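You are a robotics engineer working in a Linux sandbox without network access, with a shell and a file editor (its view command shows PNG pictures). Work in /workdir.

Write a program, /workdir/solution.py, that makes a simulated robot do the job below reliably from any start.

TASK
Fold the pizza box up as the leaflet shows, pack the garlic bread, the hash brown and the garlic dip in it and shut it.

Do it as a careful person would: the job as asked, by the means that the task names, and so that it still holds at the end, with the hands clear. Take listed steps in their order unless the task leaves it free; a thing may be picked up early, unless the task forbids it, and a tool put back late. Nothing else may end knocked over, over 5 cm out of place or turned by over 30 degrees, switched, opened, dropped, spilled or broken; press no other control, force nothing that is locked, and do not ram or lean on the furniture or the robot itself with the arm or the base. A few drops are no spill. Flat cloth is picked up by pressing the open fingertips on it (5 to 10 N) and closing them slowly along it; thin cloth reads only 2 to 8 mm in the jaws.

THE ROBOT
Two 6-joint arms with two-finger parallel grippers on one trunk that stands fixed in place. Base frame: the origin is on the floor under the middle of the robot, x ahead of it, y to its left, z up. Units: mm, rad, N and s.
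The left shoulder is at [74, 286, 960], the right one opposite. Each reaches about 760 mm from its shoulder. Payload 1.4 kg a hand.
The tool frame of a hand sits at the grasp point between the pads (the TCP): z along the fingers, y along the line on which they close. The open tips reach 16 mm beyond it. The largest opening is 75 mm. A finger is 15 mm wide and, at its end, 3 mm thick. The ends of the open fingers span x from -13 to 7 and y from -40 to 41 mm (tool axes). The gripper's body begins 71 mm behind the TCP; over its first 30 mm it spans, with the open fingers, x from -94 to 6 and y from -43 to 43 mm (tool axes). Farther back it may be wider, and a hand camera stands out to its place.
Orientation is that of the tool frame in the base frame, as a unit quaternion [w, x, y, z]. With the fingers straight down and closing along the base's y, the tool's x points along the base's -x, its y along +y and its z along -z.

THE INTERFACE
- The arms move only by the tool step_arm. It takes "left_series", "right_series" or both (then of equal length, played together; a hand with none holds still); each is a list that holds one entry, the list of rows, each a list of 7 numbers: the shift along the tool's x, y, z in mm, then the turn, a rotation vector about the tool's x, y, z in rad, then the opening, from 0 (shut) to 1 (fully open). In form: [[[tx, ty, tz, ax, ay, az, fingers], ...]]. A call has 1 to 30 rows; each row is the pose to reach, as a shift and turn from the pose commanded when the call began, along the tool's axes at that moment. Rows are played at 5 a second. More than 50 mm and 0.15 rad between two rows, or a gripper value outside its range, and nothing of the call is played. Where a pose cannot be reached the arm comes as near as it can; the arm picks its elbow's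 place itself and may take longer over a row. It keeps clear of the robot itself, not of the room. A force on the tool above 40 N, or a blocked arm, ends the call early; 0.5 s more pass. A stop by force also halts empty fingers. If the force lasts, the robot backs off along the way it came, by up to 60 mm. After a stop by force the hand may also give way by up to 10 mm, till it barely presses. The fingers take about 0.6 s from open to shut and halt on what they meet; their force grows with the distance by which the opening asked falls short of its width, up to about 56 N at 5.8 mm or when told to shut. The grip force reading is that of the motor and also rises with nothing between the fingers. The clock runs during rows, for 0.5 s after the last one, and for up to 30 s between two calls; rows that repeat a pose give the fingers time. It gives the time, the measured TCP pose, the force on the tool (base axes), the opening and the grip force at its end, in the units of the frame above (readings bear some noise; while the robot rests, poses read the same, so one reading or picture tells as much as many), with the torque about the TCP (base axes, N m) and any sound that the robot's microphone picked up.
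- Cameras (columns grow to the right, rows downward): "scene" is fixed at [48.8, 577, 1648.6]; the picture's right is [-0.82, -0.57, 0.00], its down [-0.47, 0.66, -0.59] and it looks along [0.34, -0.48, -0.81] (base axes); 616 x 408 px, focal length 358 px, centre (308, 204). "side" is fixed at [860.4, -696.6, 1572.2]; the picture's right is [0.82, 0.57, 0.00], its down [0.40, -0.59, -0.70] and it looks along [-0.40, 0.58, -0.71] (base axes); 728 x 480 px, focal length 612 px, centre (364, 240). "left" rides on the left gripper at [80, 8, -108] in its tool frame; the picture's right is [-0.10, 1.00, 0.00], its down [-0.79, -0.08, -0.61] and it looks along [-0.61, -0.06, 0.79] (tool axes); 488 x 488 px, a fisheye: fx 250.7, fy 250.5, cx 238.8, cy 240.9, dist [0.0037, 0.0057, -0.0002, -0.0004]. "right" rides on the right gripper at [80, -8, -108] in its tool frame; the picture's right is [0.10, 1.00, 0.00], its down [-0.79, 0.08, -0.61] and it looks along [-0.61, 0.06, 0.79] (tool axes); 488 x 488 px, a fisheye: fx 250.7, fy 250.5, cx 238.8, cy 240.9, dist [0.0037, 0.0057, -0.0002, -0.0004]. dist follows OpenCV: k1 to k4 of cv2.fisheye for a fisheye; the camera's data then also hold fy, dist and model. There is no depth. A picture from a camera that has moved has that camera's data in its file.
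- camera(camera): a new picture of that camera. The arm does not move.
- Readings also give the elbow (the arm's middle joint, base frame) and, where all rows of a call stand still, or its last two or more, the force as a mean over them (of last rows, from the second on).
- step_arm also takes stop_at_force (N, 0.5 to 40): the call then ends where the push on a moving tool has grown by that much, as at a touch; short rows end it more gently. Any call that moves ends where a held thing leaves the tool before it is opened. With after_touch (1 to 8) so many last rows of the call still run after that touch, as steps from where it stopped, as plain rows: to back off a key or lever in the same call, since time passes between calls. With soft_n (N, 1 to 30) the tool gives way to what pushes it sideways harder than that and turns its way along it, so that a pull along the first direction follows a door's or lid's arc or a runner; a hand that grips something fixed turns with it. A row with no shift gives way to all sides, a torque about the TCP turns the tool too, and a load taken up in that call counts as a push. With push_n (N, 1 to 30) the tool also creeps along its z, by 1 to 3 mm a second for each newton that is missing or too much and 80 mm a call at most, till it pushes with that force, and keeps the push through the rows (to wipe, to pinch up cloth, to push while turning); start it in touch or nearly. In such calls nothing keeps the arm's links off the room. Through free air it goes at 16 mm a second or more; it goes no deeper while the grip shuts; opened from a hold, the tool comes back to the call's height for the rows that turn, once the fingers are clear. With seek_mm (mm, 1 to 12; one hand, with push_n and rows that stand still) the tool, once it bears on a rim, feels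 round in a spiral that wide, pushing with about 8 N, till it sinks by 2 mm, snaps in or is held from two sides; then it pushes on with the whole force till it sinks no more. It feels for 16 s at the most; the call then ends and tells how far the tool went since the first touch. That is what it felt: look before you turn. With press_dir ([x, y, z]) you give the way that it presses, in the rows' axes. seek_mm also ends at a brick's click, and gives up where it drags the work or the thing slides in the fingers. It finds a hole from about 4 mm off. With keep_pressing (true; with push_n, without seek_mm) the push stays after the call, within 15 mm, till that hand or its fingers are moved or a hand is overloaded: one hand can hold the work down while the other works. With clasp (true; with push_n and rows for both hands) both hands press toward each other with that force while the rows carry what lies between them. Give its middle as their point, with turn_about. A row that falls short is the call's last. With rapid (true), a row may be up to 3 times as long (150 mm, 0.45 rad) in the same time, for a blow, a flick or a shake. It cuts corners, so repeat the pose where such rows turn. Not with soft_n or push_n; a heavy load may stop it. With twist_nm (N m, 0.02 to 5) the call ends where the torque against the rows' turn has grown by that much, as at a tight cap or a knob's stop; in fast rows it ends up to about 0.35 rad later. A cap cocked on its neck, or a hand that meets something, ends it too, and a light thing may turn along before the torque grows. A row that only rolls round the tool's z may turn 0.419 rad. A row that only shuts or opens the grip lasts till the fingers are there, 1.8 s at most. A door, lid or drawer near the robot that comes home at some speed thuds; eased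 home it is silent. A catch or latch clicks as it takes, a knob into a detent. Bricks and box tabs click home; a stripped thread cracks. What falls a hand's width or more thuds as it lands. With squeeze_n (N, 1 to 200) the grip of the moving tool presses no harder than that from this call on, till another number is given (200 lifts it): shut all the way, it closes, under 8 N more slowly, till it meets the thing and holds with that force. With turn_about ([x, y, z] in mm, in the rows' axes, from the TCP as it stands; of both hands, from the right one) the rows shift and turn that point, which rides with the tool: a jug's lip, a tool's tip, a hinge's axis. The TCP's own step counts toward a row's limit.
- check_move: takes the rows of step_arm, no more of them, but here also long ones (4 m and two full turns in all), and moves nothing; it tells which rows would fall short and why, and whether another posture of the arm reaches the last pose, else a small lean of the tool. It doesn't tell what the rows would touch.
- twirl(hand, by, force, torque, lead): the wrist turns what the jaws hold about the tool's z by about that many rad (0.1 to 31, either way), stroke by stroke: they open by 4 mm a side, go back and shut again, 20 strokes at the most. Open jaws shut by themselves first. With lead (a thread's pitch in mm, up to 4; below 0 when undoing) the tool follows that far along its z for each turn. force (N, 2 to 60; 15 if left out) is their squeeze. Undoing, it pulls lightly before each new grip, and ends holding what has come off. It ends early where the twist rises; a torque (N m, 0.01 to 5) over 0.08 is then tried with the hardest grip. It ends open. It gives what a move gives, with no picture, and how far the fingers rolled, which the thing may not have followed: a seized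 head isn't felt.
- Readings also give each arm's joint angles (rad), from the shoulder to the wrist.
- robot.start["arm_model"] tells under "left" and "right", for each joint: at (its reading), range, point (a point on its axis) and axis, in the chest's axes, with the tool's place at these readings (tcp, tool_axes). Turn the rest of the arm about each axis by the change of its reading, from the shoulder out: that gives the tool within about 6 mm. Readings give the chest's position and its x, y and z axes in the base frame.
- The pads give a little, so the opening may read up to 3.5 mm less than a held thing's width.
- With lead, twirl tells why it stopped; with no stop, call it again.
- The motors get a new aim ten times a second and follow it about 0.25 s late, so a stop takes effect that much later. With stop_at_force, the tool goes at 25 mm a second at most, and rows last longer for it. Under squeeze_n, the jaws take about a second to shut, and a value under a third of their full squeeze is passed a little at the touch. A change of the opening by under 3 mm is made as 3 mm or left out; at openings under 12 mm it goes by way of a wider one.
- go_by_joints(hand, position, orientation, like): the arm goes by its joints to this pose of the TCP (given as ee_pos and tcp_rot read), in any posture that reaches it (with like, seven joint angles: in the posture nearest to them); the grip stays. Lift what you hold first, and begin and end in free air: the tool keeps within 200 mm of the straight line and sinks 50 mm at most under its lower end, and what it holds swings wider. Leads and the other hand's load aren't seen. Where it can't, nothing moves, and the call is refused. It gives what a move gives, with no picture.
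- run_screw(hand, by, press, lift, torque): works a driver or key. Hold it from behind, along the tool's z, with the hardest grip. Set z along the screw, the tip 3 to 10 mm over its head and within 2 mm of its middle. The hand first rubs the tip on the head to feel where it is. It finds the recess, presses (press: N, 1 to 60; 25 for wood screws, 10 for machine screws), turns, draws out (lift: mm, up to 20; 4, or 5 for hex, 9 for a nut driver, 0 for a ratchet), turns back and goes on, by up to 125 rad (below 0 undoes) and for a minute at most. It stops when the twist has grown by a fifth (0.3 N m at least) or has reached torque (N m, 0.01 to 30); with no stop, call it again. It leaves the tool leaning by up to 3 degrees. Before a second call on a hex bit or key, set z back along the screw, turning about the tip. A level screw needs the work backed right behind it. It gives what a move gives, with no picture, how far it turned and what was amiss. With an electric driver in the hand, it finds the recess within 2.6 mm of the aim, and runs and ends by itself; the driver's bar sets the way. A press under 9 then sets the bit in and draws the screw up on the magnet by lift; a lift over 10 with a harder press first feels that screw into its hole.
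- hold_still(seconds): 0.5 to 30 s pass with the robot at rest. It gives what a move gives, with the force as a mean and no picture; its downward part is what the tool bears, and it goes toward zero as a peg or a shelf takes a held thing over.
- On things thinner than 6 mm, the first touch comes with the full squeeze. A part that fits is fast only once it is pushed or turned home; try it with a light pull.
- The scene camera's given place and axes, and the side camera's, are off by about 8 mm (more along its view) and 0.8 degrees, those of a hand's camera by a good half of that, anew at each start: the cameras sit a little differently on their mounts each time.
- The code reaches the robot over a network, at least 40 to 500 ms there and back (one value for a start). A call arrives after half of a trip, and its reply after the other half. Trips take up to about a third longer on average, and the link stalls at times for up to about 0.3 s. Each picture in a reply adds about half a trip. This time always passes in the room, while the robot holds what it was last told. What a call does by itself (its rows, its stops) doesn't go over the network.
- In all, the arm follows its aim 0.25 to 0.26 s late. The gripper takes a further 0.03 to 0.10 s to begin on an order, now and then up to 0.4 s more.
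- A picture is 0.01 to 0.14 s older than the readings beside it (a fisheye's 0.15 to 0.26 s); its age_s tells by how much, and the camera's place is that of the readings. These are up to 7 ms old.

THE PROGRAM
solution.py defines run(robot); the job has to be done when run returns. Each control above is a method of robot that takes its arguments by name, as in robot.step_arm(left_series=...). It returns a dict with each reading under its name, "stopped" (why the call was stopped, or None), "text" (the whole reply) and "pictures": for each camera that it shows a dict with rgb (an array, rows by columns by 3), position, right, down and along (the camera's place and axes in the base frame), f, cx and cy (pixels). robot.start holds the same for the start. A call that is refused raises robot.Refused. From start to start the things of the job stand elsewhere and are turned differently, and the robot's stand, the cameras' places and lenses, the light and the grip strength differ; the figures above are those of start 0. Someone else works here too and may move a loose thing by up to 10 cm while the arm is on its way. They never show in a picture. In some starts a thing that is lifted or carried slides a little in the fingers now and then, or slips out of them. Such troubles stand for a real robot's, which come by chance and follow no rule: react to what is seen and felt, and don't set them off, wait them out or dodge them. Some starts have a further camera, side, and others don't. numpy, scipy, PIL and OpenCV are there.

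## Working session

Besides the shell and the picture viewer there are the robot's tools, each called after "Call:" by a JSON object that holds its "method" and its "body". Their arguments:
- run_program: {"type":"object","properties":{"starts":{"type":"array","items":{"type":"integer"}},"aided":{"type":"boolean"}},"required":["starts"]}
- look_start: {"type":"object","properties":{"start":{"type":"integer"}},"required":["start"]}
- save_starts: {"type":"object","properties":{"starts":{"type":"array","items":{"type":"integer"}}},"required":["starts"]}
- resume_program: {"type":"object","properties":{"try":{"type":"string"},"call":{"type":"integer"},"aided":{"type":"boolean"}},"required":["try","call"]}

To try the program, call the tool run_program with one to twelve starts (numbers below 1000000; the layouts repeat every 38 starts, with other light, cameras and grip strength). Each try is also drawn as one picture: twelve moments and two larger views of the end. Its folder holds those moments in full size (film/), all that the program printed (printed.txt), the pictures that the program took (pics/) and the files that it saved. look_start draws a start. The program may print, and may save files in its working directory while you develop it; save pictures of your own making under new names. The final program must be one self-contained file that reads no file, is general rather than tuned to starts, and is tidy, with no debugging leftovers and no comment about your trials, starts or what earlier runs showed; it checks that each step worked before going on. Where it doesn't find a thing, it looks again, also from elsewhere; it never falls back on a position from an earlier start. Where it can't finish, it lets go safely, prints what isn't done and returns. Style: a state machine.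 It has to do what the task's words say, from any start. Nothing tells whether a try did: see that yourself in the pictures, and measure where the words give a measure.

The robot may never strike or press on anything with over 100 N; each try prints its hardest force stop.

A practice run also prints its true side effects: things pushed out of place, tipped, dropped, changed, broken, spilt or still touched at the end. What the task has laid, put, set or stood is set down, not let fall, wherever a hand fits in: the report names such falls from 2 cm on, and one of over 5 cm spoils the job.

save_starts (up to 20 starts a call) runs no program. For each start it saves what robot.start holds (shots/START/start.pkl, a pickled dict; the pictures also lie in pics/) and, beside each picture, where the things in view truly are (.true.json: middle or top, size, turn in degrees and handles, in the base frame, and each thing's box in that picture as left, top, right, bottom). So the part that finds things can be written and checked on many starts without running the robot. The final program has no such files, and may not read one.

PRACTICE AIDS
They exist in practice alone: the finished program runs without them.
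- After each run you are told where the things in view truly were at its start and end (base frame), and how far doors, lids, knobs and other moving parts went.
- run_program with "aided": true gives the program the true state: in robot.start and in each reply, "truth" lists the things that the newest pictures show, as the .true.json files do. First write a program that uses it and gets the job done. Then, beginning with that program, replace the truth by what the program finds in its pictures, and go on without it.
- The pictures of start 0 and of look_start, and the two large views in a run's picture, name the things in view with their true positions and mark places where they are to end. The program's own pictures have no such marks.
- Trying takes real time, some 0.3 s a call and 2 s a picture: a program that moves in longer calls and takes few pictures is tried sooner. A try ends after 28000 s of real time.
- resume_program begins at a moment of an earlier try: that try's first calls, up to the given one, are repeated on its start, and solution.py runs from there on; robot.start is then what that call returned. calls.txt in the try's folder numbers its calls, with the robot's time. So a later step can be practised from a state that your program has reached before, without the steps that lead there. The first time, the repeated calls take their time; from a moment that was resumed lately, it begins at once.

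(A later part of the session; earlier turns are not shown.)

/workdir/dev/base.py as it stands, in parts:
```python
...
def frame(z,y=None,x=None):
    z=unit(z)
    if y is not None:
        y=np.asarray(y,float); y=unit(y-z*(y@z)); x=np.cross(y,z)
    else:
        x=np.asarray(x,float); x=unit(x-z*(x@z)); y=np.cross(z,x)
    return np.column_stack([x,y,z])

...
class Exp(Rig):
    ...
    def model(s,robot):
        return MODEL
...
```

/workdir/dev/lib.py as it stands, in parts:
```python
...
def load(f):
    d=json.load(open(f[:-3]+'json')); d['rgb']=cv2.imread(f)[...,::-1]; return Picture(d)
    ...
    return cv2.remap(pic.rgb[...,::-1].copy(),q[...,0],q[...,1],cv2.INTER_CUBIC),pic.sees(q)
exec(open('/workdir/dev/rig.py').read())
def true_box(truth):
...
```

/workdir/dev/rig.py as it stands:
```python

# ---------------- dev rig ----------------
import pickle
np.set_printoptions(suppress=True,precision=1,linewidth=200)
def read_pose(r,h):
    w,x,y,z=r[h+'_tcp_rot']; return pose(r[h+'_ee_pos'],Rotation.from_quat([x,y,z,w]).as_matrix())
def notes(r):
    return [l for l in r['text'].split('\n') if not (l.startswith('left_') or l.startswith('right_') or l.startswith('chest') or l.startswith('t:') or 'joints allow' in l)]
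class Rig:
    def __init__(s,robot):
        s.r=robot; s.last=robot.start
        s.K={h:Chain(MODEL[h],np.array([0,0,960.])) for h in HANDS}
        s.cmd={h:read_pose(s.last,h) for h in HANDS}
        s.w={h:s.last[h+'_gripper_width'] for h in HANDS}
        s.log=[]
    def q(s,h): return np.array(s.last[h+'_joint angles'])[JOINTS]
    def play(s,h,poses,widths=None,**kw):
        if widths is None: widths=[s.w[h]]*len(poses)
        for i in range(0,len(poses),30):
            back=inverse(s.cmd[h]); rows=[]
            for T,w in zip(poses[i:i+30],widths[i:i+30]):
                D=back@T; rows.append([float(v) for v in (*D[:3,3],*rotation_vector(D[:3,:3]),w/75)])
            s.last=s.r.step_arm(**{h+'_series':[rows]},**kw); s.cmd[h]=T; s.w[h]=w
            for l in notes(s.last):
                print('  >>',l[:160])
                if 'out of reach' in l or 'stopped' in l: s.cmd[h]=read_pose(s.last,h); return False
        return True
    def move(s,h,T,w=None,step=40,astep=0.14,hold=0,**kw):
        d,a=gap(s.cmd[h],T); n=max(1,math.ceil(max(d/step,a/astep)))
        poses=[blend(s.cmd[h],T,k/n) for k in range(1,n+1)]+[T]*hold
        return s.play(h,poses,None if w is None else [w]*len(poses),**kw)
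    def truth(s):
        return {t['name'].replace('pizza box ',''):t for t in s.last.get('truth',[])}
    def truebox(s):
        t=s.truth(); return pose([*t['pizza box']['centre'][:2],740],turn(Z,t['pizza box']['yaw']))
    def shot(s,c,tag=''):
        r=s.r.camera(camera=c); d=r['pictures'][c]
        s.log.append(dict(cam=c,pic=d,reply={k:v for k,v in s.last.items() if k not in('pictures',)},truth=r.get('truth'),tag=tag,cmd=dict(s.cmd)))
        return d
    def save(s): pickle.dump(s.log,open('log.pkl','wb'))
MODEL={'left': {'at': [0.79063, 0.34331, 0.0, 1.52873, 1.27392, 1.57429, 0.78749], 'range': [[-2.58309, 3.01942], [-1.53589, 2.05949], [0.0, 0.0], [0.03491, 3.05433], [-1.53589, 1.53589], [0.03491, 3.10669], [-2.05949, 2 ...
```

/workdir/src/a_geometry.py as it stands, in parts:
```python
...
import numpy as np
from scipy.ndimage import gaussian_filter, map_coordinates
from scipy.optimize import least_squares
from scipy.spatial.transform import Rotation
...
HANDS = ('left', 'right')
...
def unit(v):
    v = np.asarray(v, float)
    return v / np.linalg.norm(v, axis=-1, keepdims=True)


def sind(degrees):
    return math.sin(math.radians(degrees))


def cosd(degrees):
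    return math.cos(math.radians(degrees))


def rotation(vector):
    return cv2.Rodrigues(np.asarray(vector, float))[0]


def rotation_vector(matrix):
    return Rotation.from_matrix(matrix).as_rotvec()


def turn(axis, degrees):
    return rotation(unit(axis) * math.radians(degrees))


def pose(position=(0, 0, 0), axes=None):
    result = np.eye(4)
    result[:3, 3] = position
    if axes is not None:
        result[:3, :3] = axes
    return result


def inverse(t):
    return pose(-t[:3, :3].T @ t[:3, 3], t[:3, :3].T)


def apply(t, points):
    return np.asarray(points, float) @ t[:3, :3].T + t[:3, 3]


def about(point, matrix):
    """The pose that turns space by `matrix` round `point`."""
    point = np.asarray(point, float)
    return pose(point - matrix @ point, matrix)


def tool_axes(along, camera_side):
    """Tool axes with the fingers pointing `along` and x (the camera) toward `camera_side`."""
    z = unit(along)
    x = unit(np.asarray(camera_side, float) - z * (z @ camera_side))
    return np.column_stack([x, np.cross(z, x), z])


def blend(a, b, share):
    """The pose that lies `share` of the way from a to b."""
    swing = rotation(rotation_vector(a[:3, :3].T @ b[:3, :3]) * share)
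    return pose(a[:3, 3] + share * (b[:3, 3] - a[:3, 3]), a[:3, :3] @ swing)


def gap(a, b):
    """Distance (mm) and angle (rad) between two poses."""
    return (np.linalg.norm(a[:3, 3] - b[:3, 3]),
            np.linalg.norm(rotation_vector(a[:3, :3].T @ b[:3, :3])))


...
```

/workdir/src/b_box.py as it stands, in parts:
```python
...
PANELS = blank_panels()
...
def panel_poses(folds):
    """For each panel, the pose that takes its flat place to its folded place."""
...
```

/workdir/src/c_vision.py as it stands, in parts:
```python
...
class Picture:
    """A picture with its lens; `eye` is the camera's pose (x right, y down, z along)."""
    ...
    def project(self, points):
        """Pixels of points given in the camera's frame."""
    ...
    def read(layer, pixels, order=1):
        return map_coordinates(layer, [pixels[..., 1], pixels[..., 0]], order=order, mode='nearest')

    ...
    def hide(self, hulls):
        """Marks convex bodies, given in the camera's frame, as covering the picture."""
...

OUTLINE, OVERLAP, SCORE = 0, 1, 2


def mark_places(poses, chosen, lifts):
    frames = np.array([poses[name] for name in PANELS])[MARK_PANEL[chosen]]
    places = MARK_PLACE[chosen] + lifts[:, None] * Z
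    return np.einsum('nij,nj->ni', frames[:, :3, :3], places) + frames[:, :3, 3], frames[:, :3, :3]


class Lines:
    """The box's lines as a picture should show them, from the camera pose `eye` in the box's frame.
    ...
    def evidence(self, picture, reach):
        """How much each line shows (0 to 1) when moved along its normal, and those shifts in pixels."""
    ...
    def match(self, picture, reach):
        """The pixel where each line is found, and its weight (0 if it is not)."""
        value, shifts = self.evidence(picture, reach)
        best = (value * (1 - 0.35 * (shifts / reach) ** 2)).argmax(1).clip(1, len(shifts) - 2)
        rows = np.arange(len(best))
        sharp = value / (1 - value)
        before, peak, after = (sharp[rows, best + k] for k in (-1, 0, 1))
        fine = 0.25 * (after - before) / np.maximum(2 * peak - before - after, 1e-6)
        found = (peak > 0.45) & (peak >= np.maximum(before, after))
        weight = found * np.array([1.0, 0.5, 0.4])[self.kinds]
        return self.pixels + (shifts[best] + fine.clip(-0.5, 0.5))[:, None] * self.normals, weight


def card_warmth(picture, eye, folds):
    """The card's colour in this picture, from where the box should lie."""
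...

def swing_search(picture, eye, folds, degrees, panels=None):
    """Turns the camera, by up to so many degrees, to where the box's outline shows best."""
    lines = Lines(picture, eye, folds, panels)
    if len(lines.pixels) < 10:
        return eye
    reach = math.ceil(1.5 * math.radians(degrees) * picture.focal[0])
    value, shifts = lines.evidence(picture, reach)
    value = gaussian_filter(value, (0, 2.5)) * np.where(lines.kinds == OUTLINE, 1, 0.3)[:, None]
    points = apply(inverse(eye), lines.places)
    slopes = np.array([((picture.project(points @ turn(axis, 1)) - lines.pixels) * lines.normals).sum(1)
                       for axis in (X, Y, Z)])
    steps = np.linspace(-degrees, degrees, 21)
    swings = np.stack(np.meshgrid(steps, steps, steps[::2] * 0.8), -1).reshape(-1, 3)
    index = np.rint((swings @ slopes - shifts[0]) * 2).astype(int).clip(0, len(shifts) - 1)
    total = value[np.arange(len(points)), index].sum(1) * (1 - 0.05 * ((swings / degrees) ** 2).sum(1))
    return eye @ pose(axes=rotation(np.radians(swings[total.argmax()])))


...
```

```bash
cd /workdir
python3 - <<'E'
import re
s=open('src/c_vision.py').read()
i=s.index('def swing_search')
s=s[:i]+'''def shifted(eye, change, pivot):
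    """The pose moved by three shifts (mm) and three turns (degrees) round the pivot."""
    return pose(change[:3]) @ about(pivot, rotation(np.radians(change[3:6]))) @ eye


def shift_between(eye, moved, pivot):
    move = moved @ inverse(eye)
    return np.r_[apply(move, pivot) - pivot, np.degrees(rotation_vector(move[:3, :3]))]


class Fit:
    """The camera's pose in the box's frame, and the `loose` folds, fitted to a picture.

    `spread` is the covariance of the guess, as `shifted` round the camera counts it.
    `loose` maps each fold that may change to its own spread in degrees.
    """

    def __init__(self, picture, eye, spread, folds, loose, panels=None):
        self.picture, self.guess, self.given, self.names = picture, eye, folds, list(loose)
        prior = block_diag(spread, np.diag(np.square(list(loose.values()))))[:6 + len(loose), :6 + len(loose)]
        self.change, self.covariance = np.zeros(len(prior)), prior
        self.count, self.share = 0, 0.0
        for reach in (None, 5, 3, 2):
            lines = Lines(picture, *self.state(self.change), panels)
            if len(lines.pixels) < 8:
                break
            now = self.offsets(lines, self.change)
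            slopes = np.array([(self.offsets(lines, self.change + 0.01 * e) - now) / 0.01
                               for e in np.eye(len(prior))]).T
            if reach is None:
                self.change = self.search(lines, slopes, prior)
            else:
                self.refine(lines, slopes, prior, reach)
        self.eye, self.folds = self.state(self.change)
        self.doubts = dict(zip(self.names, np.sqrt(np.diag(self.covariance))[6:]))

    def state(self, change):
        folds = dict(self.given)
        for name, delta in zip(self.names, change[6:]):
            folds[name] = folds.get(name, 0) + delta
        return shifted(self.guess, change, self.guess[:3, 3]), folds

    def offsets(self, lines, change):
        eye, folds = self.state(change)
        places = mark_places(panel_poses(folds), lines.chosen, lines.lifts)[0]
        return ((self.picture.project(apply(inverse(eye), places)) - lines.pixels) * lines.normals).sum(1)

    def search(self, lines, slopes, prior):
        """Tries many changes, ever closer round those that lay most lines on the picture's."""
        root = np.linalg.cholesky(prior)
        slopes = slopes @ root
        reach = min(math.ceil(3 * np.percentile(np.linalg.norm(slopes, axis=1), 80)), 60)
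        if reach <= 4:
            return self.change
        value, shifts = lines.evidence(self.picture, reach)
        value = np.maximum(value - 0.15, 0) * LINE_WEIGHTS[lines.kinds][:, None] ** 2
        value[:, [0, -1]] = 0
        chance = np.random.default_rng(0)
        tries = chance.normal(size=(6000, len(prior))) * 1.2
        for blur in reach / np.array([7, 9, 12, 16, 24, 40]):
            wide = gaussian_filter(maximum_filter1d(value, 1 + 2 * round(blur), axis=1), (0, blur + 1))
            index = np.rint((tries @ slopes.T - shifts[0]) * 2).astype(int).clip(0, len(shifts) - 1)
            total = wide[np.arange(len(wide)), index].sum(1) - 0.15 * (tries ** 2).sum(1)
            best = tries[np.argsort(-total)[:60]]
            mixed = best[chance.integers(60, size=(3, 2500))]
            tries = np.vstack([best, mixed[0] + chance.uniform(0.1, 0.7, (2500, 1)) * (mixed[1] - mixed[2])])
        return root @ best[0]

    def refine(self, lines, slopes, prior, reach):
        found, weight = lines.match(self.picture, reach)
        stiffness, step = np.linalg.inv(prior), np.zeros(len(prior))
        for width in (reach, reach / 2, reach / 3, reach / 4, reach / 4):
            trust = weight / (1 + ((slopes @ step - found) / max(width, 0.6)) ** 2) ** 2
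            information = slopes.T @ (slopes * trust[:, None]) + stiffness
            step = np.linalg.solve(information, slopes.T @ (trust * found) - stiffness @ self.change)
        self.change = self.change + step
        self.covariance = np.linalg.inv(information)
        good = (weight > 0) & (np.abs(slopes @ step - found) < 1.0)
        outline = lines.kinds == OUTLINE
        self.count, self.share = int(good.sum()), float(good[outline].sum() / max(outline.sum(), 1))
'''
s=s.replace('''        """The pixel where each line is found, and its weight (0 if it is not)."""''','''        """How far along its normal each line is found, and its weight (0 if it is not)."""''')
s=s.replace('''        weight = found * np.array([1.0, 0.5, 0.4])[self.kinds]
        return self.pixels + (shifts[best] + fine.clip(-0.5, 0.5))[:, None] * self.normals, weight''','''        return shifts[best] + fine.clip(-0.5, 0.5), found * LINE_WEIGHTS[self.kinds]''')
s=s.replace("OUTLINE, OVERLAP, SCORE = 0, 1, 2\n","OUTLINE, OVERLAP, SCORE = 0, 1, 2\nLINE_WEIGHTS = np.array([1.0, 0.5, 0.4])\n")
open('src/c_vision.py','w').write(s)
s=open('src/a_geometry.py').read()
s=s.replace("from scipy.ndimage import gaussian_filter, map_coordinates\n","from scipy.linalg import block_diag\nfrom scipy.ndimage import gaussian_filter, map_coordinates, maximum_filter1d\n")
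open('src/a_geometry.py','w').write(s)
E
cat > src/d_arm.py <<'E'


# --------------------------------------------------------------------------
# The arms
# --------------------------------------------------------------------------

JOINTS = [0, 1, 3, 4, 5, 6]
OPEN = 75.0
TIP = np.array([2.0, 0, 16.0])
MOTOR_STIFFNESS = np.array([200, 200, 200, 10, 10, 10.0])        # N m a rad, seen in the readings
GEAR_GIVE = np.radians([0.04, 0.04, 0.02, 0.53, 0.7, 0.5])        # rad a N m, not seen in them


class Chain:
    """An arm's six joints: a swivel, three pitch joints, and two that cross in the wrist."""

    def __init__(self, model, chest):
        self.home = np.array(model['at'])[JOINTS]
        self.limits = np.array(model['range'])[JOINTS]
        self.points = np.array(model['point'])[JOINTS] + chest
        self.axes = unit(np.array(model['axis'])[JOINTS])
        self.tool = pose(np.array(model['tcp']) + chest,
                         Rotation.from_matrix(np.array(model['tool_axes']).T).as_matrix())
        wrist = self.points[5] + self.axes[5] * (self.axes[5] @ (self.points[4] - self.points[5]))
        self.wrist = apply(inverse(self.tool), wrist)
        self.shoulder = np.linalg.norm((self.points[1] - self.points[0])[:2]), self.points[1, 2]
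        self.links = np.linalg.norm(np.diff([*self.points[1:4], wrist], axis=0), axis=1)
        angles = self.shape(self.tool[None])[0][0]
        self.signs = np.sign([self.shape(self.forward(self.home + 0.05 * e)[None])[0][0][k] - angles[k]
                              for k, e in enumerate(np.eye(6))])
        self.zero = self.home - self.signs * angles

    def unfold(self, angles):
        """The tool's pose, and each joint's point and axis."""
        link, points, axes = np.eye(4), [], []
        for point, axis, change in zip(self.points, self.axes, angles - self.home):
            points.append(apply(link, point))
            axes.append(link[:3, :3] @ axis)
            link = link @ about(point, rotation(axis * change))
        return link @ self.tool, np.array(points), np.array(axes)

    def forward(self, angles):
        return self.unfold(angles)[0]

    def shape(self, tools):
        """For many tool poses: the joints' plain angles, and shoulder, elbow, neck and wrist."""
        wrist = tools[:, :3, :3] @ self.wrist + tools[:, :3, 3]
        foot = self.points[0] * [1, 1, 0]
        out = unit((wrist - foot) * [1, 1, 0])
        side = np.cross(Z, out)
        along, camera = tools[:, :3, 2], tools[:, :3, 0]
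        pitch = np.arctan2((along * out).sum(1), -along[:, 2])
        yaw = np.arcsin((along * side).sum(1).clip(-1, 1))
        ahead = np.cos(pitch)[:, None] * out + np.sin(pitch)[:, None] * Z
        roll = np.arctan2((np.cross(ahead, along) * camera).sum(1), -(ahead * camera).sum(1))
        neck = wrist + self.links[2] * np.cross(ahead, side)
        shoulder = foot + self.shoulder[0] * out + self.shoulder[1] * Z
        reach, rise = ((neck - shoulder) * out).sum(1), neck[:, 2] - shoulder[:, 2]
        upper, fore = self.links[:2]
        bend = np.arccos(((reach ** 2 + rise ** 2 - upper ** 2 - fore ** 2) / (2 * upper * fore)).clip(-1, 1))
        lift = np.arctan2(rise, reach) + np.arctan2(fore * np.sin(bend), upper + fore * np.cos(bend))
        elbow = shoulder + upper * (np.cos(lift)[:, None] * out + np.sin(lift)[:, None] * Z)
        angles = np.column_stack([np.arctan2(out[:, 1], out[:, 0]), lift, bend, pitch - lift + bend, yaw, roll])
        return angles, np.stack([shoulder, elbow, neck, wrist], 1)

    def solve(self, tools):
        """The joint angles for many tool poses."""
        return self.zero + self.signs * self.shape(np.asarray(tools))[0]

    def slack(self, tools):
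        """How far (rad) the joints stay from their limits and the elbow from being straight."""
        angles = self.solve(tools)
        return np.minimum(angles - self.limits[:, 0] - [0, 0, 0.3, 0, 0.3, 0],
                          self.limits[:, 1] - angles - [0, 0, 0, 0, 0.3, 0]).min(1)

    def torques(self, angles, force):
        """On each joint (N m): from the arm's weight, and from a force on the fingertips."""
        tool, points, axes = self.unfold(angles)
        middles = [(points[1] + points[2]) / 2, (points[2] + points[3]) / 2, (points[3] + points[4]) / 2,
                   points[5], apply(tool, [-42, 0, -95])]
        weights = np.triu(np.ones((6, 5)), -1) * [12.8, 9.8, 4.4, 3.9, 6.9]
        levers = (weights[..., None] * (np.array(middles)[None] - points[:, None])).sum(1)
        return ((np.cross(levers, -Z) * axes).sum(1) / 1000,
                (np.cross(apply(tool, TIP) - points, force) * axes).sum(1) / 1000)


FINGER_PROFILE = [(16, -8, 2.0), (0, -23, 4.6), (-11, -30, 6.5), (-30, -46, 14.5), (-50, -80, 23), (-66, -92, 25)]


def finger_offset(width):
    return 0.515 * width


def hand_hulls(width):
    """Convex pieces of a hand in its tool frame: two fingers, the rail, the motor, the camera's rod."""
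    hulls = []
    for sign in (-1, 1):
        finger = np.array([(x, sign * (finger_offset(width) + y), z) for z, back, thick in FINGER_PROFILE
                           for x in (6.0, back) for y in (0, thick)])
        hulls += [finger[:12], finger[8:]]
    for xs, ys, zs in (((-94, 8), (-46, 46), (-92, -62)), ((-76, -12), (-32, 32), (-165, -92)),
                       ((-12, 98), (-18, 18), (-124, -92))):
        hulls.append(np.array([(x, y, z) for x in xs for y in ys for z in zs], float))
    return hulls


def finger_outline():
    """Points on the open fingers' outline as their camera sees it: place, direction, outside, weight."""
    marks = []
    edges = [((6, 1.76, 16), (6, 6.5, -11), Y, 8, 1), ((6, 6.5, -11), (6, 22.6, -50), Y, 10, 1),
             ((6, 0, 16), (6, 1.76, 16), Z, 1, 4),
             ((-10.1, 0, 16), (-23.2, 0, 0), -Y, 6, 1), ((-23.2, 0, 0), (-42.2, 0, -30), -Y, 8, 1)]
    for flip in ([1, -1, 1], [1, 1, 1]):
        for a, b, outside, count, weight in edges:
            a, b = (np.array([a, b]) + finger_offset(OPEN) * Y) * flip
            marks += [(a + (b - a) * (k + 1) / (count + 1), unit(b - a), outside * flip, weight)
                      for k in range(count)]
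    return [np.array(column) for column in zip(*marks)]


def remounted(mount, change):
    return mount @ pose(change[:3], rotation(np.radians(change[3:])))


def fit_mount(picture, mount):
    """How a hand's camera sits off its given place, from the open fingers: change, covariance, or None."""
    places, along, outside, weights = finger_outline()
    spread = np.array([5, 5, 5, 0.3, 0.3, 0.3])

    def pixels(change, points=places):
        return picture.project(apply(inverse(remounted(mount, change)), points))

    change = np.zeros(6)
    normals = unit(pixels(change, places + along) - pixels(change))[:, ::-1] * [1, -1]
    normals *= np.sign((normals * (pixels(change, places + outside) - pixels(change))).sum(1))[:, None]
    rise = np.dstack(np.gradient(gaussian_filter(picture.light, 1.0))[::-1])
    tries = np.mgrid[-15:16, -15:16, -18:19:3].reshape(3, -1).T
    spots = np.rint(picture.project(apply(inverse(mount), places) - tries[:, None])).astype(int)
    change[:3] = tries[((rise[spots[..., 1], spots[..., 0]] * normals).sum(2).clip(0, 0.15) @ weights).argmax()]
    grey = gaussian_filter(picture.rgb.mean(2), 0.6)
    for reach in (3, 2, 1.5):
        shifts = np.arange(-reach - 1, reach + 1.01, 0.25)
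        values = picture.read(grey, pixels(change)[:, None] + shifts[:, None] * normals[:, None])
        steps = values[:, 8:] - values[:, :-8]
        peaks = np.maximum(steps - 0.6 * steps.max(1, keepdims=True), 0) + 1e-9
        found = pixels(change) + (peaks @ shifts[4:-4] / peaks.sum(1))[:, None] * normals
        trust = np.sqrt(weights) * (steps.max(1) > 8) / 0.4
        fit = least_squares(lambda x: np.r_[((pixels(x) - found) * normals).sum(1) * trust, x / spread],
                            change, loss='soft_l1')
        change = fit.x
    if np.mean((np.abs(fit.fun[:-6]) < 2) & (trust > 0)) < 0.75:
        return None
    return change, np.linalg.inv(fit.jac.T @ fit.jac)
E
cat > src/e_belief.py <<'E'


# --------------------------------------------------------------------------
# What is known: the box's place and folds, and the errors of arms and cameras
# --------------------------------------------------------------------------

TABLE = 740.0
NO_FORCE = np.zeros(3)


class Belief:
    """A Kalman filter.  The table's top is the reference; all else is measured against the box on it."""

    ARM = [8, 8, 8, 1, 1, 1.5, 1, 1, 2.5, 2.5, 2.5]        # the foot's shift and tilt, the joints' offsets
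    MOUNT = [5, 5, 5, 0.3, 0.3, 0.3]
    FIXED = [10, 10, 14, 0.8, 0.8, 0.8]
    SPREADS = {'box': [0, 0, 0], 'left arm': ARM, 'right arm': ARM, 'left': MOUNT, 'right': MOUNT,
               'scene': FIXED, 'side': FIXED}
    NOISE = np.diag(np.square([0.6, 0.6, 0.6, 0.12, 0.12, 0.12]))

    def __init__(self, chains):
        self.chains = chains
        ends = np.cumsum([len(spread) for spread in self.SPREADS.values()])
        self.parts = {name: slice(end - len(spread), end) for (name, spread), end in zip(self.SPREADS.items(), ends)}
        self.state = np.zeros(ends[-1])
        self.covariance = np.diag(np.concatenate(list(self.SPREADS.values())) ** 2)
        self.folds = dict.fromkeys(list(PANELS)[1:], 0.0)

    def part(self, name, state=None):
        return (self.state if state is None else state)[self.parts[name]]

    def reset(self, name, values, covariance):
        part = self.parts[name]
        self.state[part] = values
        self.covariance[part, :] = self.covariance[:, part] = 0
        self.covariance[part, part] = covariance

    def loosen(self, name, spread):
        part = self.parts[name]
        self.covariance[part, part] += np.diag(np.square(spread, dtype=float))

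    def box(self, state=None):
        x, y, yaw = self.part('box', state)
        return pose([x, y, TABLE], turn(Z, yaw))

    def foot(self, hand, state=None):
        errors = self.part(hand + ' arm', state)
        return shifted(np.eye(4), np.r_[errors[:5], 0], self.chains[hand].points[0])

    def joint_errors(self, hand, angles, force, state=None):
        sag = GEAR_GIVE * sum(self.chains[hand].torques(angles, force))
        return np.radians(self.part(hand + ' arm', state)[5:]) + sag

    def truly(self, hand, angles, force=NO_FORCE, state=None):
        """The pose that takes what is read at these joint angles to where it truly is."""
        chain = self.chains[hand]
        bent = chain.forward(angles + self.joint_errors(hand, angles, force, state))
        return self.foot(hand, state) @ bent @ inverse(chain.forward(angles))

    def order(self, hand, tool, push=NO_FORCE):
        """The pose to command, so that the tool is truly at `tool` while its tips push with `push`."""
        chain = self.chains[hand]
        angles = chain.solve([inverse(self.foot(hand)) @ tool])[0]
        give = chain.torques(angles, push)[1] / MOTOR_STIFFNESS
        return chain.forward(angles - self.joint_errors(hand, angles, -push) + give)

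    def eye(self, camera, picture, angles=None, state=None):
        """Where the camera was, in the box's frame."""
        eye = remounted(picture.eye, self.part(camera, state))
        if camera in HANDS:
            eye = self.truly(camera, angles, state=state) @ eye
        return inverse(self.box(state)) @ eye

    def slopes(self, measure, names):
        slopes = np.zeros((len(measure(self.state)), len(self.state)))
        for name in names:
            for k in range(self.parts[name].start, self.parts[name].stop):
                slopes[:, k] = (measure(self.state + 0.01 * np.eye(len(self.state))[k]) - measure(self.state)) / 0.01
        return slopes

    def fit(self, camera, picture, angles, loose, panels=None):
        """Fits the box to a picture; `accept` then takes the result over."""
        eye = self.eye(camera, picture, angles)
        slopes = self.slopes(lambda state: shift_between(eye, self.eye(camera, picture, angles, state), eye[:3, 3]),
                             ['box', camera] + [camera + ' arm'] * (camera in HANDS))
        spread = slopes @ self.covariance @ slopes.T + self.NOISE
        picture.card_warmth = card_warmth(picture, eye, self.folds)
        fit = Fit(picture, eye, spread, self.folds, loose, panels)
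        fit.gain = self.covariance @ slopes.T @ np.linalg.inv(spread)
        fit.learnt = spread - fit.covariance[:6, :6]
        fit.surprise = math.sqrt(fit.change[:6] @ np.linalg.solve(spread, fit.change[:6]))
        return fit

    def accept(self, fit):
        self.state += fit.gain @ fit.change[:6]
        self.covariance -= fit.gain @ fit.learnt @ fit.gain.T
        self.covariance = (self.covariance + self.covariance.T) / 2
        self.folds = fit.folds
E
cat > dev/t1.py <<'E'
exec(open('dev/lib.py').read())
np.set_printoptions(precision=2)
for run,b in (('010_start1',[341,84,-18]),('010_start2',[373,127,-5])):
    log=pickle.load(open(f'runs/{run}/log.pkl','rb'))
    K={h:Chain(MODEL[h],np.array([0,0,960.])) for h in HANDS}; W=Belief(K); W.reset('box',b,np.diag([25,25,1.]))
    M={}
    for e in log:
        t0=time.time()
        h=e['cam']; p=Picture(e['pic']); T=read_pose(e['reply'],h); q=np.array(e['reply'][h+'_joint angles'])[JOINTS]; w=e['reply'][h+'_gripper_width']
        if h not in M:
            M[h]=inverse(T)@p.eye; r=fit_mount(p,M[h]); W.reset(h,*r); print('mount',r[0],np.sqrt(np.diag(r[1])), 'ik',np.abs(K[h].solve([T])[0]-q).max(), K[h].signs,K[h].links,K[h].wrist)
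        Mt=remounted(M[h],W.part(h)); p.hide([apply(inverse(Mt),x) for x in hand_hulls(w)[:6]])
        F=W.fit(h,p,q,{}); tip=apply(inverse(Mt),TIP)
        print(h[0],F.count,'%.2f %.1f'%(F.share,F.surprise),(apply(F.eye,tip)-apply(F.guess,tip)).round(1),end=' | ')
        if F.share>0.5: W.accept(F)
        back=W.order(h,W.truly(h,q)@T); assert gap(back,T)[0]<1.0,gap(back,T)
    print('\n',time.time()-t0,W.part('box'),W.part('left arm'),W.part('right arm'))
E
python3 dev/t1.py
```

```text
mount [ 1.44 -1.28 -2.57  0.06  0.18  0.27] [0.55 0.29 0.23 0.12 0.19 0.1 ] ik 0.0009900156238361185 [-1. -1.  1. -1.  1. -1.] [264.01 252.27  73.93] [ -44.02    0.05 -166.4 ]
l 205 0.68 0.9 [-0.2  3.4 -1.4] | l 194 0.79 2.0 [ 4.  -3.5  4.7] | l 191 0.79 1.9 [-0.3 -0.3  1.1] | l 256 0.74 1.3 [-0.2 -0.3  1. ] | l 233 0.67 1.4 [-1.2  0.2 -0. ] | l 127 0.73 1.8 [ 0.8 -1.  -0.2] | l 332 0.73 1.6 [-0.3 -0.6  1.1] | l 225 0.85 1.4 [-0.2  0.9 -0.5] | l 141 0.66 1.0 [-0.8  0.1 -0.3] | l 208 0.77 1.6 [ 0.8 -0.2  0.5] | l 237 0.74 1.0 [-0.5  0.3  0.2] | l 224 0.73 1.6 [-0.7  0.   0.3] | l 194 0.53 1.7 [-1.  -0.5 -0. ] | l 164 0.57 0.7 [ 0.4  0.1 -0.1] | l 260 0.80 0.9 [-0.6  0.3 -0.2] | l 332 0.76 0.9 [0.1 0.4 0.4] | l 276 0.61 2.3 [ 1.4  0.4 -0.1] | l 251 0.64 1.3 [-0.4 -0.5  0.1] | l 301 0.68 1.2 [ 0.6 -0.4  0.1] | l 264 0.84 0.7 [-0.3  0.2 -0.2] | l 111 0.55 1.1 [ 0.6  0.3 -0.4] | l 175 0.65 1.3 [ 0.1 -0.6 -0.7] | mount [-1.77 -4.04 -6.05  0.48  0.46  0.39] [0.6  0.3  0.24 0.13 0.21 0.1 ] ik 0.0013783952292911739 [ 1. -1.  1. -1. -1.  1.] [264.03 252.23  74.05] [ -44.06    0.04 -166.27]
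r 314 0.62 1.0 [ 1.6 -3.3  2.3] | r 260 0.59 2.5 [-0.3 -2.2  1.3] | r 282 0.73 1.4 [-0.7 -0.4  0.1] | r 284 0.72 1.6 [-0.6  0.9 -0.1] | r 240 0.75 1.1 [-0.5  0.4 -0.3] | r 294 0.69 1.3 [ 0.9 -0.4 -0.6] | r 230 0.80 0.8 [-0.2  0.5 -0.1] | r 208 0.69 1.8 [ 0.4 -1.2  0.1] | r 298 0.70 1.3 [-0.6  0.3 -0.1] | r 253 0.57 2.1 [-1.   0.4 -1. ] | r 131 0.50 2.1 [-1.   0.9 -0.8] | r 261 0.53 1.3 [-0.5  0.4  0.6] | r 225 0.79 1.4 [ 0.2 -0.9 -0.1] | r 368 0.70 0.6 [ 0.1 -0.2  0.1] | r 254 0.55 1.5 [-0.9  0.4 -0. ] | r 282 0.62 1.1 [ 0.3  0.6 -0. ] | r 215 0.65 1.0 [-0.3  0.1 -0.4] | r 188 0.73 1.4 [-0.5  0.4  0.3] | r 230 0.47 0.8 [0.4 0.3 0.2] | r 268 0.69 1.8 [-0.7  0.1  0.5] | r 218 0.59 1.2 [0.6 0.4 0.2] | r 313 0.76 0.9 [ 0.4 -0.1  0.2] | 
 0.08974957466125488 [339.01  83.94 -17.61] [ 5.68  1.35 -4.04  0.4  -1.43 -0.22  0.3  -0.17  2.19 -1.11  1.4 ] [-0.59 -1.19 -0.63 -0.17 -0.48  0.72 -0.28 -0.19  0.53  2.1   2.58]
mount [ 2.31  3.47 -4.55  0.33  0.39  0.56] [0.62 0.29 0.23 0.12 0.22 0.11] ik 0.0011114084203465158 [-1. -1.  1. -1.  1. -1.] [264.01 252.27  73.93] [ -44.02    0.05 -166.4 ]
l 275 0.73 1.6 [2.  5.3 7.5] | l 195 0.84 1.8 [ 3.7 -1.2 -4.1] | l 220 0.45 1.9 [-1.2  1.7 -1.3] | l 195 0.78 1.9 [-1.1  1.3 -1.1] | l 253 0.78 2.2 [-1.  -0.1 -1.1] | l 295 0.82 0.9 [ 0.4 -0.1  0.3] | l 178 0.78 1.7 [ 1.  -0.2  1. ] | l 207 0.69 2.4 [-1.2  1.5 -0.1] | l 106 0.70 0.9 [-0.1  0.2 -0.6] | l 272 0.70 2.1 [ 0.2 -1.4 -0. ] | l 256 0.83 2.0 [ 0.9 -0.9  0.3] | l 194 0.90 0.9 [ 0.3 -0.5 -0.1] | l 186 0.85 0.8 [-0.3  0.2  0.1] | l 260 0.69 0.9 [-0.3 -0.4 -0.3] | l 162 0.44 1.3 [-0.4 -0.3  0.6] | l 332 0.77 0.8 [ 0.2 -0.2 -0. ] | l 179 0.82 1.4 [-0.9 -0.  -0.3] | l 182 0.71 1.0 [ 0.5 -0.1  0.3] | l 339 0.81 1.3 [ 0.  -0.4  0.2] | l 231 0.69 1.6 [ 0.1  0.9 -0.1] | l 259 0.73 2.2 [-0.6 -1.2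  0.1] | l 146 0.82 1.7 [-0.3  1.1 -0.2] | mount [ 1.78  6.54 12.32 -0.3   0.15 -0.09] [0.47 0.22 0.17 0.1  0.18 0.08] ik 0.0021169160063814196 [ 1. -1.  1. -1. -1.  1.] [264.03 252.23  74.05] [ -44.06    0.04 -166.27]
r 265 0.93 1.2 [ 1.7 -5.8  3. ] | r 255 0.80 1.8 [ 2.2 -0.8 -5.8] | r 315 0.81 1.3 [-0.1 -0.1 -0.4] | r 202 0.86 1.9 [-0.8 -0.1 -1.3] | r 111 0.67 1.2 [-0.   0.4  0.2] | r 269 0.63 1.4 [ 0.5  0.2 -0.6] | r 261 0.75 1.5 [ 0.6  0.4 -0.3] | r 347 0.72 1.3 [ 0.5  0.2 -0.1] | r 211 0.77 0.6 [ 0.  -0.4 -0.2] | r 252 0.81 2.4 [-0.6  1.5 -0.4] | r 157 0.64 1.5 [-0.4  0.5  0.1] | r 203 0.80 1.4 [0.8 0.  0.1] | r 186 0.72 1.5 [ 0.  -1.  -0.2] | r 248 0.85 1.4 [-0.7  0.1  0.6] | r 223 0.84 1.3 [-0.7  0.1  0.3] | r 270 0.69 0.9 [-0.3  0.3  0.3] | r 248 0.69 1.8 [0.8 0.2 0.4] | r 302 0.78 1.2 [ 0.5 -0.4 -0.3] | r 287 0.85 1.4 [ 0.4 -0.3  0.4] | r 137 0.77 1.1 [-0.4  0.6 -0.2] | r 198 0.71 1.0 [-0.2  0.1 -0.5] | r 228 0.83 1.7 [ 0.4 -0.4  0.5] | 
 0.08882927894592285 [367.93 126.91  -4.74] [ 9.92  1.52 -4.16  0.24 -1.17 -0.18  0.16  0.17  3.45 -0.37  2.04] [ 3.06 -1.29 -3.7  -0.2  -0.83 -0.51 -0.19  0.11  1.27 -2.08 -2.71]
```

```bash
cd /workdir; cat > src/f_robot.py <<'E'


# --------------------------------------------------------------------------
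# Moving and looking
# --------------------------------------------------------------------------

class Failed(Exception):
    """A step did not work."""


def at_tip(point, axes):
    """The tool pose with these axes whose fingertips are at the point."""
    return pose(np.asarray(point, float) - axes @ TIP, axes)


def read_pose(reply, hand):
    w, x, y, z = reply[hand + '_tcp_rot']
    return pose(reply[hand + '_ee_pos'], Rotation.from_quat([x, y, z, w]).as_matrix())


class Body:
    """The robot, moved in true places by way of the belief."""

    def __init__(self, robot):
        self.robot, self.reply = robot, robot.start
        start = robot.start
        self.chains = {hand: Chain(start['arm_model'][hand], np.array(start['chest position'])) for hand in HANDS}
        self.belief = Belief(self.chains)
        self.commands = {hand: read_pose(start, hand) for hand in HANDS}
        self.openings = {hand: start[hand + '_gripper_width'] for hand in HANDS}
        self.mounts = {hand: inverse(self.commands[hand]) @ Picture(start['pictures'][hand]).eye for hand in HANDS}

    def angles(self, hand):
        return np.array(self.reply[hand + '_joint angles'])[JOINTS]

    def width(self, hand):
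        return self.reply[hand + '_gripper_width']

    def force(self, hand):
        return np.array(self.reply[hand + '_force'])

    def tool(self, hand):
        return self.belief.truly(hand, self.angles(hand), self.force(hand)) @ read_pose(self.reply, hand)

    def tip(self, hand):
        """The fingertips' place in the box's frame."""
        return apply(inverse(self.belief.box()) @ self.tool(hand), TIP)

    def play(self, hand, commands, opening=None, **options):
        """Sends commanded poses, one a row."""
        openings = np.broadcast_to(self.openings[hand] if opening is None else opening, len(commands))
        for first in range(0, len(commands), 30):
            part = slice(first, first + 30)
            steps = [inverse(self.commands[hand]) @ command for command in commands[part]]
            rows = [[*step[:3, 3].tolist(), *rotation_vector(step[:3, :3]).tolist(), min(float(width) / OPEN, 1.0)]
                    for step, width in zip(steps, openings[part])]
            self.reply = self.robot.step_arm(**{hand + '_series': [rows]}, **options)
            self.commands[hand], self.openings[hand] = commands[part][-1], openings[part][-1]
            short = [line for line in self.reply['text'].split('\n') if 'out of reach' in line or 'would meet' in line]
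            if self.reply['stopped'] or short:
                self.commands[hand] = read_pose(self.reply, hand)
                raise Failed(f'the {hand} arm stopped: {self.reply["stopped"] or short[0]}')

    def follow(self, hand, tools, pushes=None, pace=40, opening=None, rest=0, **options):
        """Goes straight from one true tool pose to the next, at `pace` mm a row at most."""
        commands = [self.commands[hand]]
        for tool, push in zip(tools, np.broadcast_to(NO_FORCE if pushes is None else pushes, (len(tools), 3))):
            start, goal = commands[-1], self.belief.order(hand, tool, push)
            distance, angle = gap(start, goal)
            count = max(1, math.ceil(max(distance / pace, angle / min(0.14, pace / 150))))
            commands += [blend(start, goal, (k + 1) / count) for k in range(count)]
        self.play(hand, commands[1:] + commands[-1:] * rest, opening, **options)

    def swing(self, hand, tool, opening=None, rest=0):
        """Goes to a true tool pose with all joints turning evenly."""
        chain = self.chains[hand]
        start, goal = chain.solve([self.commands[hand], self.belief.order(hand, tool)])
        fine = [chain.forward(start + share * (goal - start)) for share in np.linspace(0, 1, 9)]
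        count = math.ceil(8 * (np.array([gap(a, b) for a, b in zip(fine, fine[1:])]) / [42, 0.135]).max() + 1e-6)
        commands = [chain.forward(start + (k + 1) / count * (goal - start)) for k in range(count)]
        self.play(hand, commands + commands[-1:] * rest, opening)

    def picture(self, camera):
        picture = Picture(self.robot.camera(camera=camera)['pictures'][camera])
        if camera in HANDS:
            picture.angles = self.angles(camera)
        return picture

    def cover_hand(self, hand, picture):
        back = inverse(remounted(self.mounts[hand], self.belief.part(hand)))
        picture.hide([apply(back, hull) for hull in hand_hulls(self.width(hand))[:6]])
E
python3 - <<'E'
s=open('/workdir/dev/rig.py').read()
model=s[s.index('MODEL='):]
open('/workdir/dev/rig.py','w').write('''

# ---------------- dev rig ----------------
import pickle
np.set_printoptions(suppress=True,precision=1,linewidth=200)
TN={'left side':'side-','right side':'side+','left front ear':'front ear-','right front ear':'front ear+','left back ear':'back ear-','right back ear':'back ear+','front wall':'front','wall top':'top','inner wall':'inner','back wall':'back','lid':'lid','lid flap':'flap','left lid wing':'wing-','right lid wing':'wing+'}
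class Spy:
    """wraps the robot: logs calls, keeps the truth"""
    def __init__(s,robot):
        s.r=robot; s.start=robot.start; s.Refused=robot.Refused; s.log=[]; s.truth={}; s.note(robot.start); s.n=0; s.body=None
        s.start.setdefault('arm_model',MODEL)
    def note(s,r):
        for t in r.get('truth') or []: s.truth[t['name']]=t
    def __getattr__(s,name):
        def call(**kw):
            r=getattr(s.r,name)(**kw); s.note(r); s.n+=1
            e=dict(n=s.n,name=name,kw=kw,reply=r)
            if s.body is not None and name=='camera':
                b=s.body; e.update(state=b.belief.state.copy(),cov=b.belief.covariance.copy(),folds=dict(b.belief.folds),last={k:v for k,v in b.reply.items() if k!='pictures'},true=dict(s.truth))
            if s.body is not None: e['cmd']=dict(s.body.commands)
            s.log.append(e); return r
        return call
    def folds(s): return {v:s.truth['pizza box '+k]['now'] for k,v in TN.items() if 'pizza box '+k in s.truth}
    def show(s):
        t=s.truth.get('pizza box',{}); return ' '.join(f'{k}={v:.0f}' for k,v in s.folds().items() if abs(v)>=1)+f" box {t.get('centre')} {t.get('yaw')} tilt {t.get('tilt')}"
    def save(s): pickle.dump(dict(log=s.log,start=s.start),open('log.pkl','wb'))
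def dev_look(b,h,loose={},say=True):
    p=b.picture(h); b.cover_hand(h,p); F=b.belief.fit(h,p,p.angles,loose)
    if F.share>0.4: b.belief.accept(F)
    if say: print(' look',h,F.count,'%.2f %.1f'%(F.share,F.surprise),F.change[:3],{k:round(F.folds[k]) for k in loose})
    return F
def dev_calibrate(b,spy):
    t=spy.truth['pizza box']; b.belief.reset('box',[*t['centre'][:2],t['yaw']],np.diag([9,9,1.])); B=b.belief.box()
    park={'left':pose([250,480,960],tool_axes(-Z,-X)),'right':pose([250,-480,960],tool_axes(-Z,-X))}
    b.park=park
    for h in HANDS:
        foot=b.chains[h].points[0]
        for k,(p,roll,tilt,lean) in enumerate((((-30,0,120),0,15,0),((-20,-60,90),70,10,15),((-20,60,90),-70,10,-15),((30,0,70),0,35,0))):
            p=apply(B,p); out=unit((p-foot)*[1,1,0]); R=tool_axes(turn(np.cross(out,Z),tilt)@turn(out,lean)@-Z,turn(Z,roll)@-out)
            if b.chains[h].slack([at_tip(p,R)])[0]<0.02: print('skip',h,k); continue
            b.swing(h,at_tip(p,R),rest=1)
            if k==0:
                r=fit_mount(b.picture(h),b.mounts[h]); b.belief.reset(h,*r)
            dev_look(b,h,say=False)
        b.swing(h,park[h])
    print('box',b.belief.part('box'),spy.show())
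def run(robot):
    spy=Spy(robot); b=Body(spy); spy.body=b
    try: experiment(b,spy)
    except Failed as e: print('FAILED',e)
    finally: spy.save()
'''+model)
E
sed -i '/^TN=/d' dev/lib.py
cat > dev/e8.py <<'E'
def experiment(b,spy):
    dev_calibrate(b,spy); B=b.belief.box(); U,V=B[:3,0],B[:3,1]
    def T(p,R): return at_tip(apply(B,p),R)
    Rr=tool_axes(-Z+0.5*V,-U)
    b.swing('right',T((20,-60,60),Rr),opening=0); b.follow('right',[T((20,-60,8),Rr)]); b.follow('right',[T((20,-60,3),Rr)],-18*Z,pace=5,rest=2)
    print('pin',b.tip('right'),b.force('right'))
    R=tool_axes(-Z,V); v=70
    b.swing('left',T((156,v,70),R),opening=0); b.follow('left',[T((156,v,15),R)],rest=1); dev_look(b,'left'); B=b.belief.box()
    def say(t): print(t,b.tip('left'),b.force('left'),spy.show())
    say('above')
    b.follow('left',[T((156,v,0),R)],-2*Z,pace=4,rest=1); say('touch')
    b.follow('left',[T((151.5,v,0.3),R)],-5*U,pace=4,rest=1); say('push')
    def edge(a,r=50): return np.array([101.5+r*cosd(a),v,1.5+r*sind(a)])
    for a in (10,25,45,65):
        b.follow('left',[T(edge(a)-[0,0,1.5],R)],[-5*U*cosd(a)+2*Z*cosd(a)],pace=4,rest=1); say(f'lift{a}')
    b.follow('left',[T(edge(65)+[25,0,-5],R)],pace=8,rest=1); say('off')
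    for a in (90,110,130):
        def face(a,off): return np.array([101.5,v,1.5])+38*np.array([cosd(a),0,sind(a)])+off*np.array([sind(a),0,-cosd(a)])
        now=spy.folds()['side+']
        if now<20: break
        b.follow('left',[T(face(now,12),R)],pace=10)
        b.follow('left',[T(face(x,3.5),R) for x in np.arange(now,a+1,5)],[3*(-sind(x)*U+cosd(x)*Z) for x in np.arange(now,a+1,5)],pace=6,rest=2); say(f'bend{a}')
        b.follow('left',[T(face(x,10),R) for x in np.arange(a,50,-10)],pace=10,rest=1); say('off')
        b.reply=b.robot.hold_still(seconds=5); say('5s')
    b.robot.camera(camera='side')
E
dev/mk dev/e8.py
```

```text
(no output)
```

Call:
{"method": "run_program", "body": {"starts": [23], "aided": true}}

```text
start 23: the program ran to its end; ended at 65 s after 34 calls; force stops 0; side effects: order box is still touched; picture: runs/011_start23/film.png
truly, at the start (base frame, mm): pizza box middle [319.0, 46.0, 741.0], turned 13.0 degrees; garlic bread middle [369.0, -448.0, 760.0], turned -178.0 degrees; pizza box inside top [319.0, 48.0, 743.0], turned 13.0 degrees; hash brown middle [382.0, -358.0, 759.0], turned 172.0 degrees; garlic dip middle [364.0, -275.0, 764.0], turned -170.0 degrees; order board middle [372.0, -363.0, 745.0], turned 178.0 degrees; pizza box left side middle [197.0, 17.0, 741.0], turned to 0.0 degrees (shut 90.0, open 0.0); pizza box front wall middle [349.0, -81.0, 741.0], turned to -0.0 degrees (shut 90.0, open 0.0); pizza box left front ear middle [228.0, -112.0, 741.0], turned to -0.0 degrees (shut 90.0, open 0.0); pizza box wall top middle [356.0, -108.0, 741.0], turned to 0.0 degrees (shut 90.0, open 0.0); pizza box inner wall middle [362.0, -134.0, 741.0], turned to 0.0 degrees (shut 90.0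, open 0.0); pizza box back wall middle [290.0, 173.0, 741.0], turned to 0.0 degrees (shut 90.0, open 0.0); pizza box left back ear middle [168.0, 144.0, 741.0], turned to 0.0 degrees (shut 90.0, open 0.0); pizza box right side middle [442.0, 75.0, 741.0], turned to 0.0 degrees (shut 90.0, open 0.0); pizza box right front ear middle [472.0, -54.0, 741.0], turned to 0.0 degrees (shut 90.0, open 0.0); pizza box right back ear middle [412.0, 201.0, 741.0], turned to 0.0 degrees (shut 90.0, open 0.0)
truly, at the end (base frame, mm): pizza box middle [319.0, 46.0, 741.0], turned 14.0 degrees; garlic bread middle [369.0, -448.0, 760.0], turned -178.0 degrees; pizza box inside top [318.0, 48.0, 743.0], turned 14.0 degrees; hash brown middle [382.0, -358.0, 759.0], turned 172.0 degrees; garlic dip middle [364.0, -275.0, 764.0], turned -170.0 degrees; pizza box front wall middle [349.0, -81.0, 741.0], turned to 0.0 degrees (shut 90.0, open 0.0); pizza box right back ear middle [410.0, 202.0, 742.0], turned to 0.0 degrees (shut 90.0, open 0.0); pizza box wall top middle [356.0, -108.0, 742.0], turned to -0.0 degrees (shut 90.0, open 0.0); pizza box right side middle [441.0, 75.0, 742.0], turned to 0.2 degrees (shut 90.0, open 0.0); pizza box inner wall middle [362.0, -134.0, 742.0], turned to -0.0 degrees (shut 90.0, open 0.0); pizza box right front ear middle [472.0, -53.0, 742.0], turned to 0.0 degrees (shut 90.0, open 0.0); pizza box left front ear middle [228.0, -112.0, 742.0], turned to 0.0 degrees (shut 90.0, open 0.0); pizza box left side middle [197.0, 17.0, 741.0], turned to 0.0 degrees (shut 90.0, open 0.0); pizza box back wall middle [288.0, 173.0, 741.0], turned to 0.0 degrees (shut 90.0, open 0.0); pizza box right lid wing middle [371.0, 326.0, 742.0], turned to 0.0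 degrees (shut 90.0, open 0.0); pizza box lid middle [259.0, 295.0, 742.0], turned to -0.0 degrees (shut 90.0, open 0.0)
truly, parts that move: pizza box left side turns from 90 (shut) to 0 (open) degrees: 0 at the start, 0 to 0 on the way, 0 at the end; pizza box front wall turns from 90 (shut) to 0 (open) degrees: -0 at the start, -0 to -0 on the way, 0 at the end; pizza box left front ear turns from 90 (shut) to 0 (open) degrees: -0 at the start, -0 to -0 on the way, 0 at the end; pizza box wall top turns from 90 (shut) to 0 (open) degrees: 0 at the start, 0 to 0 on the way, -0 at the end; pizza box inner wall turns from 90 (shut) to 0 (open) degrees: 0 at the start, 0 to 0 on the way, -0 at the end; pizza box back wall turns from 90 (shut) to 0 (open) degrees: 0 at the start, 0 to 0 on the way, 0 at the end; pizza box left back ear turns from 90 (shut) to 0 (open) degrees: 0 at the start, 0 to 0 on the way, 0 at the end; pizza box right side turns from 90 (shut) to 0 (open) degrees: 0 at the start, 0 to 7.2 on the way, 0.2 at the end
box [319.2  46.2  13.5]  box [319.0, 46.0, 741.0] 13.0 tilt 0
pin [ 15.7 -62.4   3.1] [ 0.8 -3.2 30.5]
 look left 89 0.82 1.3 [ 0.8 -1.4  1.3] {}
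above [156.5  67.8  17.7] [-0.1 -0.3  0.7]  box [319.0, 46.0, 741.0] 13.0 tilt 0
touch [154.3  69.5   0.6] [-2.   0.6  3.5]  box [319.0, 46.0, 741.0] 13.0 tilt 0
push [152.1  66.2   1.1] [6.4 0.3 3.1]  box [319.0, 46.0, 741.0] 13.0 tilt 0
lift10 [150.5  66.7   7.2] [ 6.   0.9 -3.4] side+=7 box [319.0, 46.0, 741.0] 13.0 tilt 0
lift25 [118.4  79.3  22.2] [ 0.5  0.2 -0.9]  box [319.0, 46.0, 741.0] 14.0 tilt 0
lift45 [113.2  76.3  36. ] [-0.1 -0.5 -0.1]  box [319.0, 46.0, 741.0] 14.0 tilt 0
lift65 [109.3  73.6  44.8] [ 1.6 -1.1  0. ]  box [319.0, 46.0, 741.0] 14.0 tilt 0
off [149.3  68.2  42.5] [ 1.5 -1.   0.4]  box [319.0, 46.0, 741.0] 14.0 tilt 0
```

```bash
cd /workdir; cat > dev/stiff.py <<'E'
exec(open('dev/lib.py').read())
np.set_printoptions(precision=2)
D=pickle.load(open(sys.argv[1]+'/log.pkl','rb')); log=D['log']
K={h:Chain(D['start']['arm_model'][h],np.array([0,0,960.])) for h in HANDS}
for e,nx in zip(log,log[1:]):
    if e['name']!='step_arm': continue
    h='left' if 'left_series' in e['kw'] else 'right'; r=e['reply']; F=np.array(r[h+'_force']); Mo=np.array(r[h+'_moment'])
    if np.linalg.norm(F)<3: continue
    q=np.array(r[h+'_joint angles'])[JOINTS]; qc=K[h].solve([nx['cmd'][h]])[0]; T,p,a=K[h].unfold(q)
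    tau=((np.cross(T[:3,3]-p,F)/1000+Mo)*a).sum(1)
    print(h[0],F,Mo,'tau',tau,'dq deg',np.degrees(q-qc),'K',(tau/(q-qc)).round())
E
python3 dev/stiff.py runs/011_start23
```

```text
r [ 0.8 -3.2 30.5] [ 0.16 -0.01  0.04] tau [ -1.13 -11.3   -4.99   0.78  -1.96   0.33] dq deg [-0.28 -1.95 -0.45  1.5  -9.55  1.89] K [228. 332. 641.  30.  12.  10.]
l [-2.   0.6  3.5] [-0.03  0.01  0.  ] tau [ 0.08 -1.01  0.06  0.56  0.03  0.08] dq deg [ 0.08 -0.32 -0.03  0.31  0.14  0.14] K [  54.  180. -126.  105.   14.   32.]
l [6.4 0.3 3.1] [ 0.03 -0.08 -0.03] tau [-1.12 -2.44 -2.72 -1.34  0.69 -0.31] dq deg [-0.33 -0.38 -0.5  -5.78  2.62 -1.45] K [197. 373. 313.  13.  15.  12.]
l [ 6.   0.9 -3.4] [-0.02 -0.13 -0.01] tau [-1.31  0.26 -1.26 -1.39  0.51 -0.28] dq deg [-0.26  0.01 -0.11 -6.38  2.3  -1.61] K [ 283. 2455.  689.   12.   13.   10.]
```

```bash
cd /workdir; sed -i 's/np.array(\[200, 200, 200, 10, 10, 10.0\])/np.array([230, 330, 450, 12, 12, 11.0])/' src/f_robot.py src/d_arm.py
python3 - <<'E'
s=open('/workdir/dev/e8.py').read()
s=s.replace("-18*Z","-28*Z").replace("-5*U,pace=4","-12*U-1*Z,pace=5").replace("(10,25,45,65)","(5,10,15,25,35,50,65)").replace("[-5*U*cosd(a)+2*Z*cosd(a)]","[-12*U*cosd(a)+min(a*0.4,4)*Z*cosd(a)]")
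open('/workdir/dev/e8.py','w').write(s)
E
dev/mk dev/e8.py
```

```text
(no output)
```

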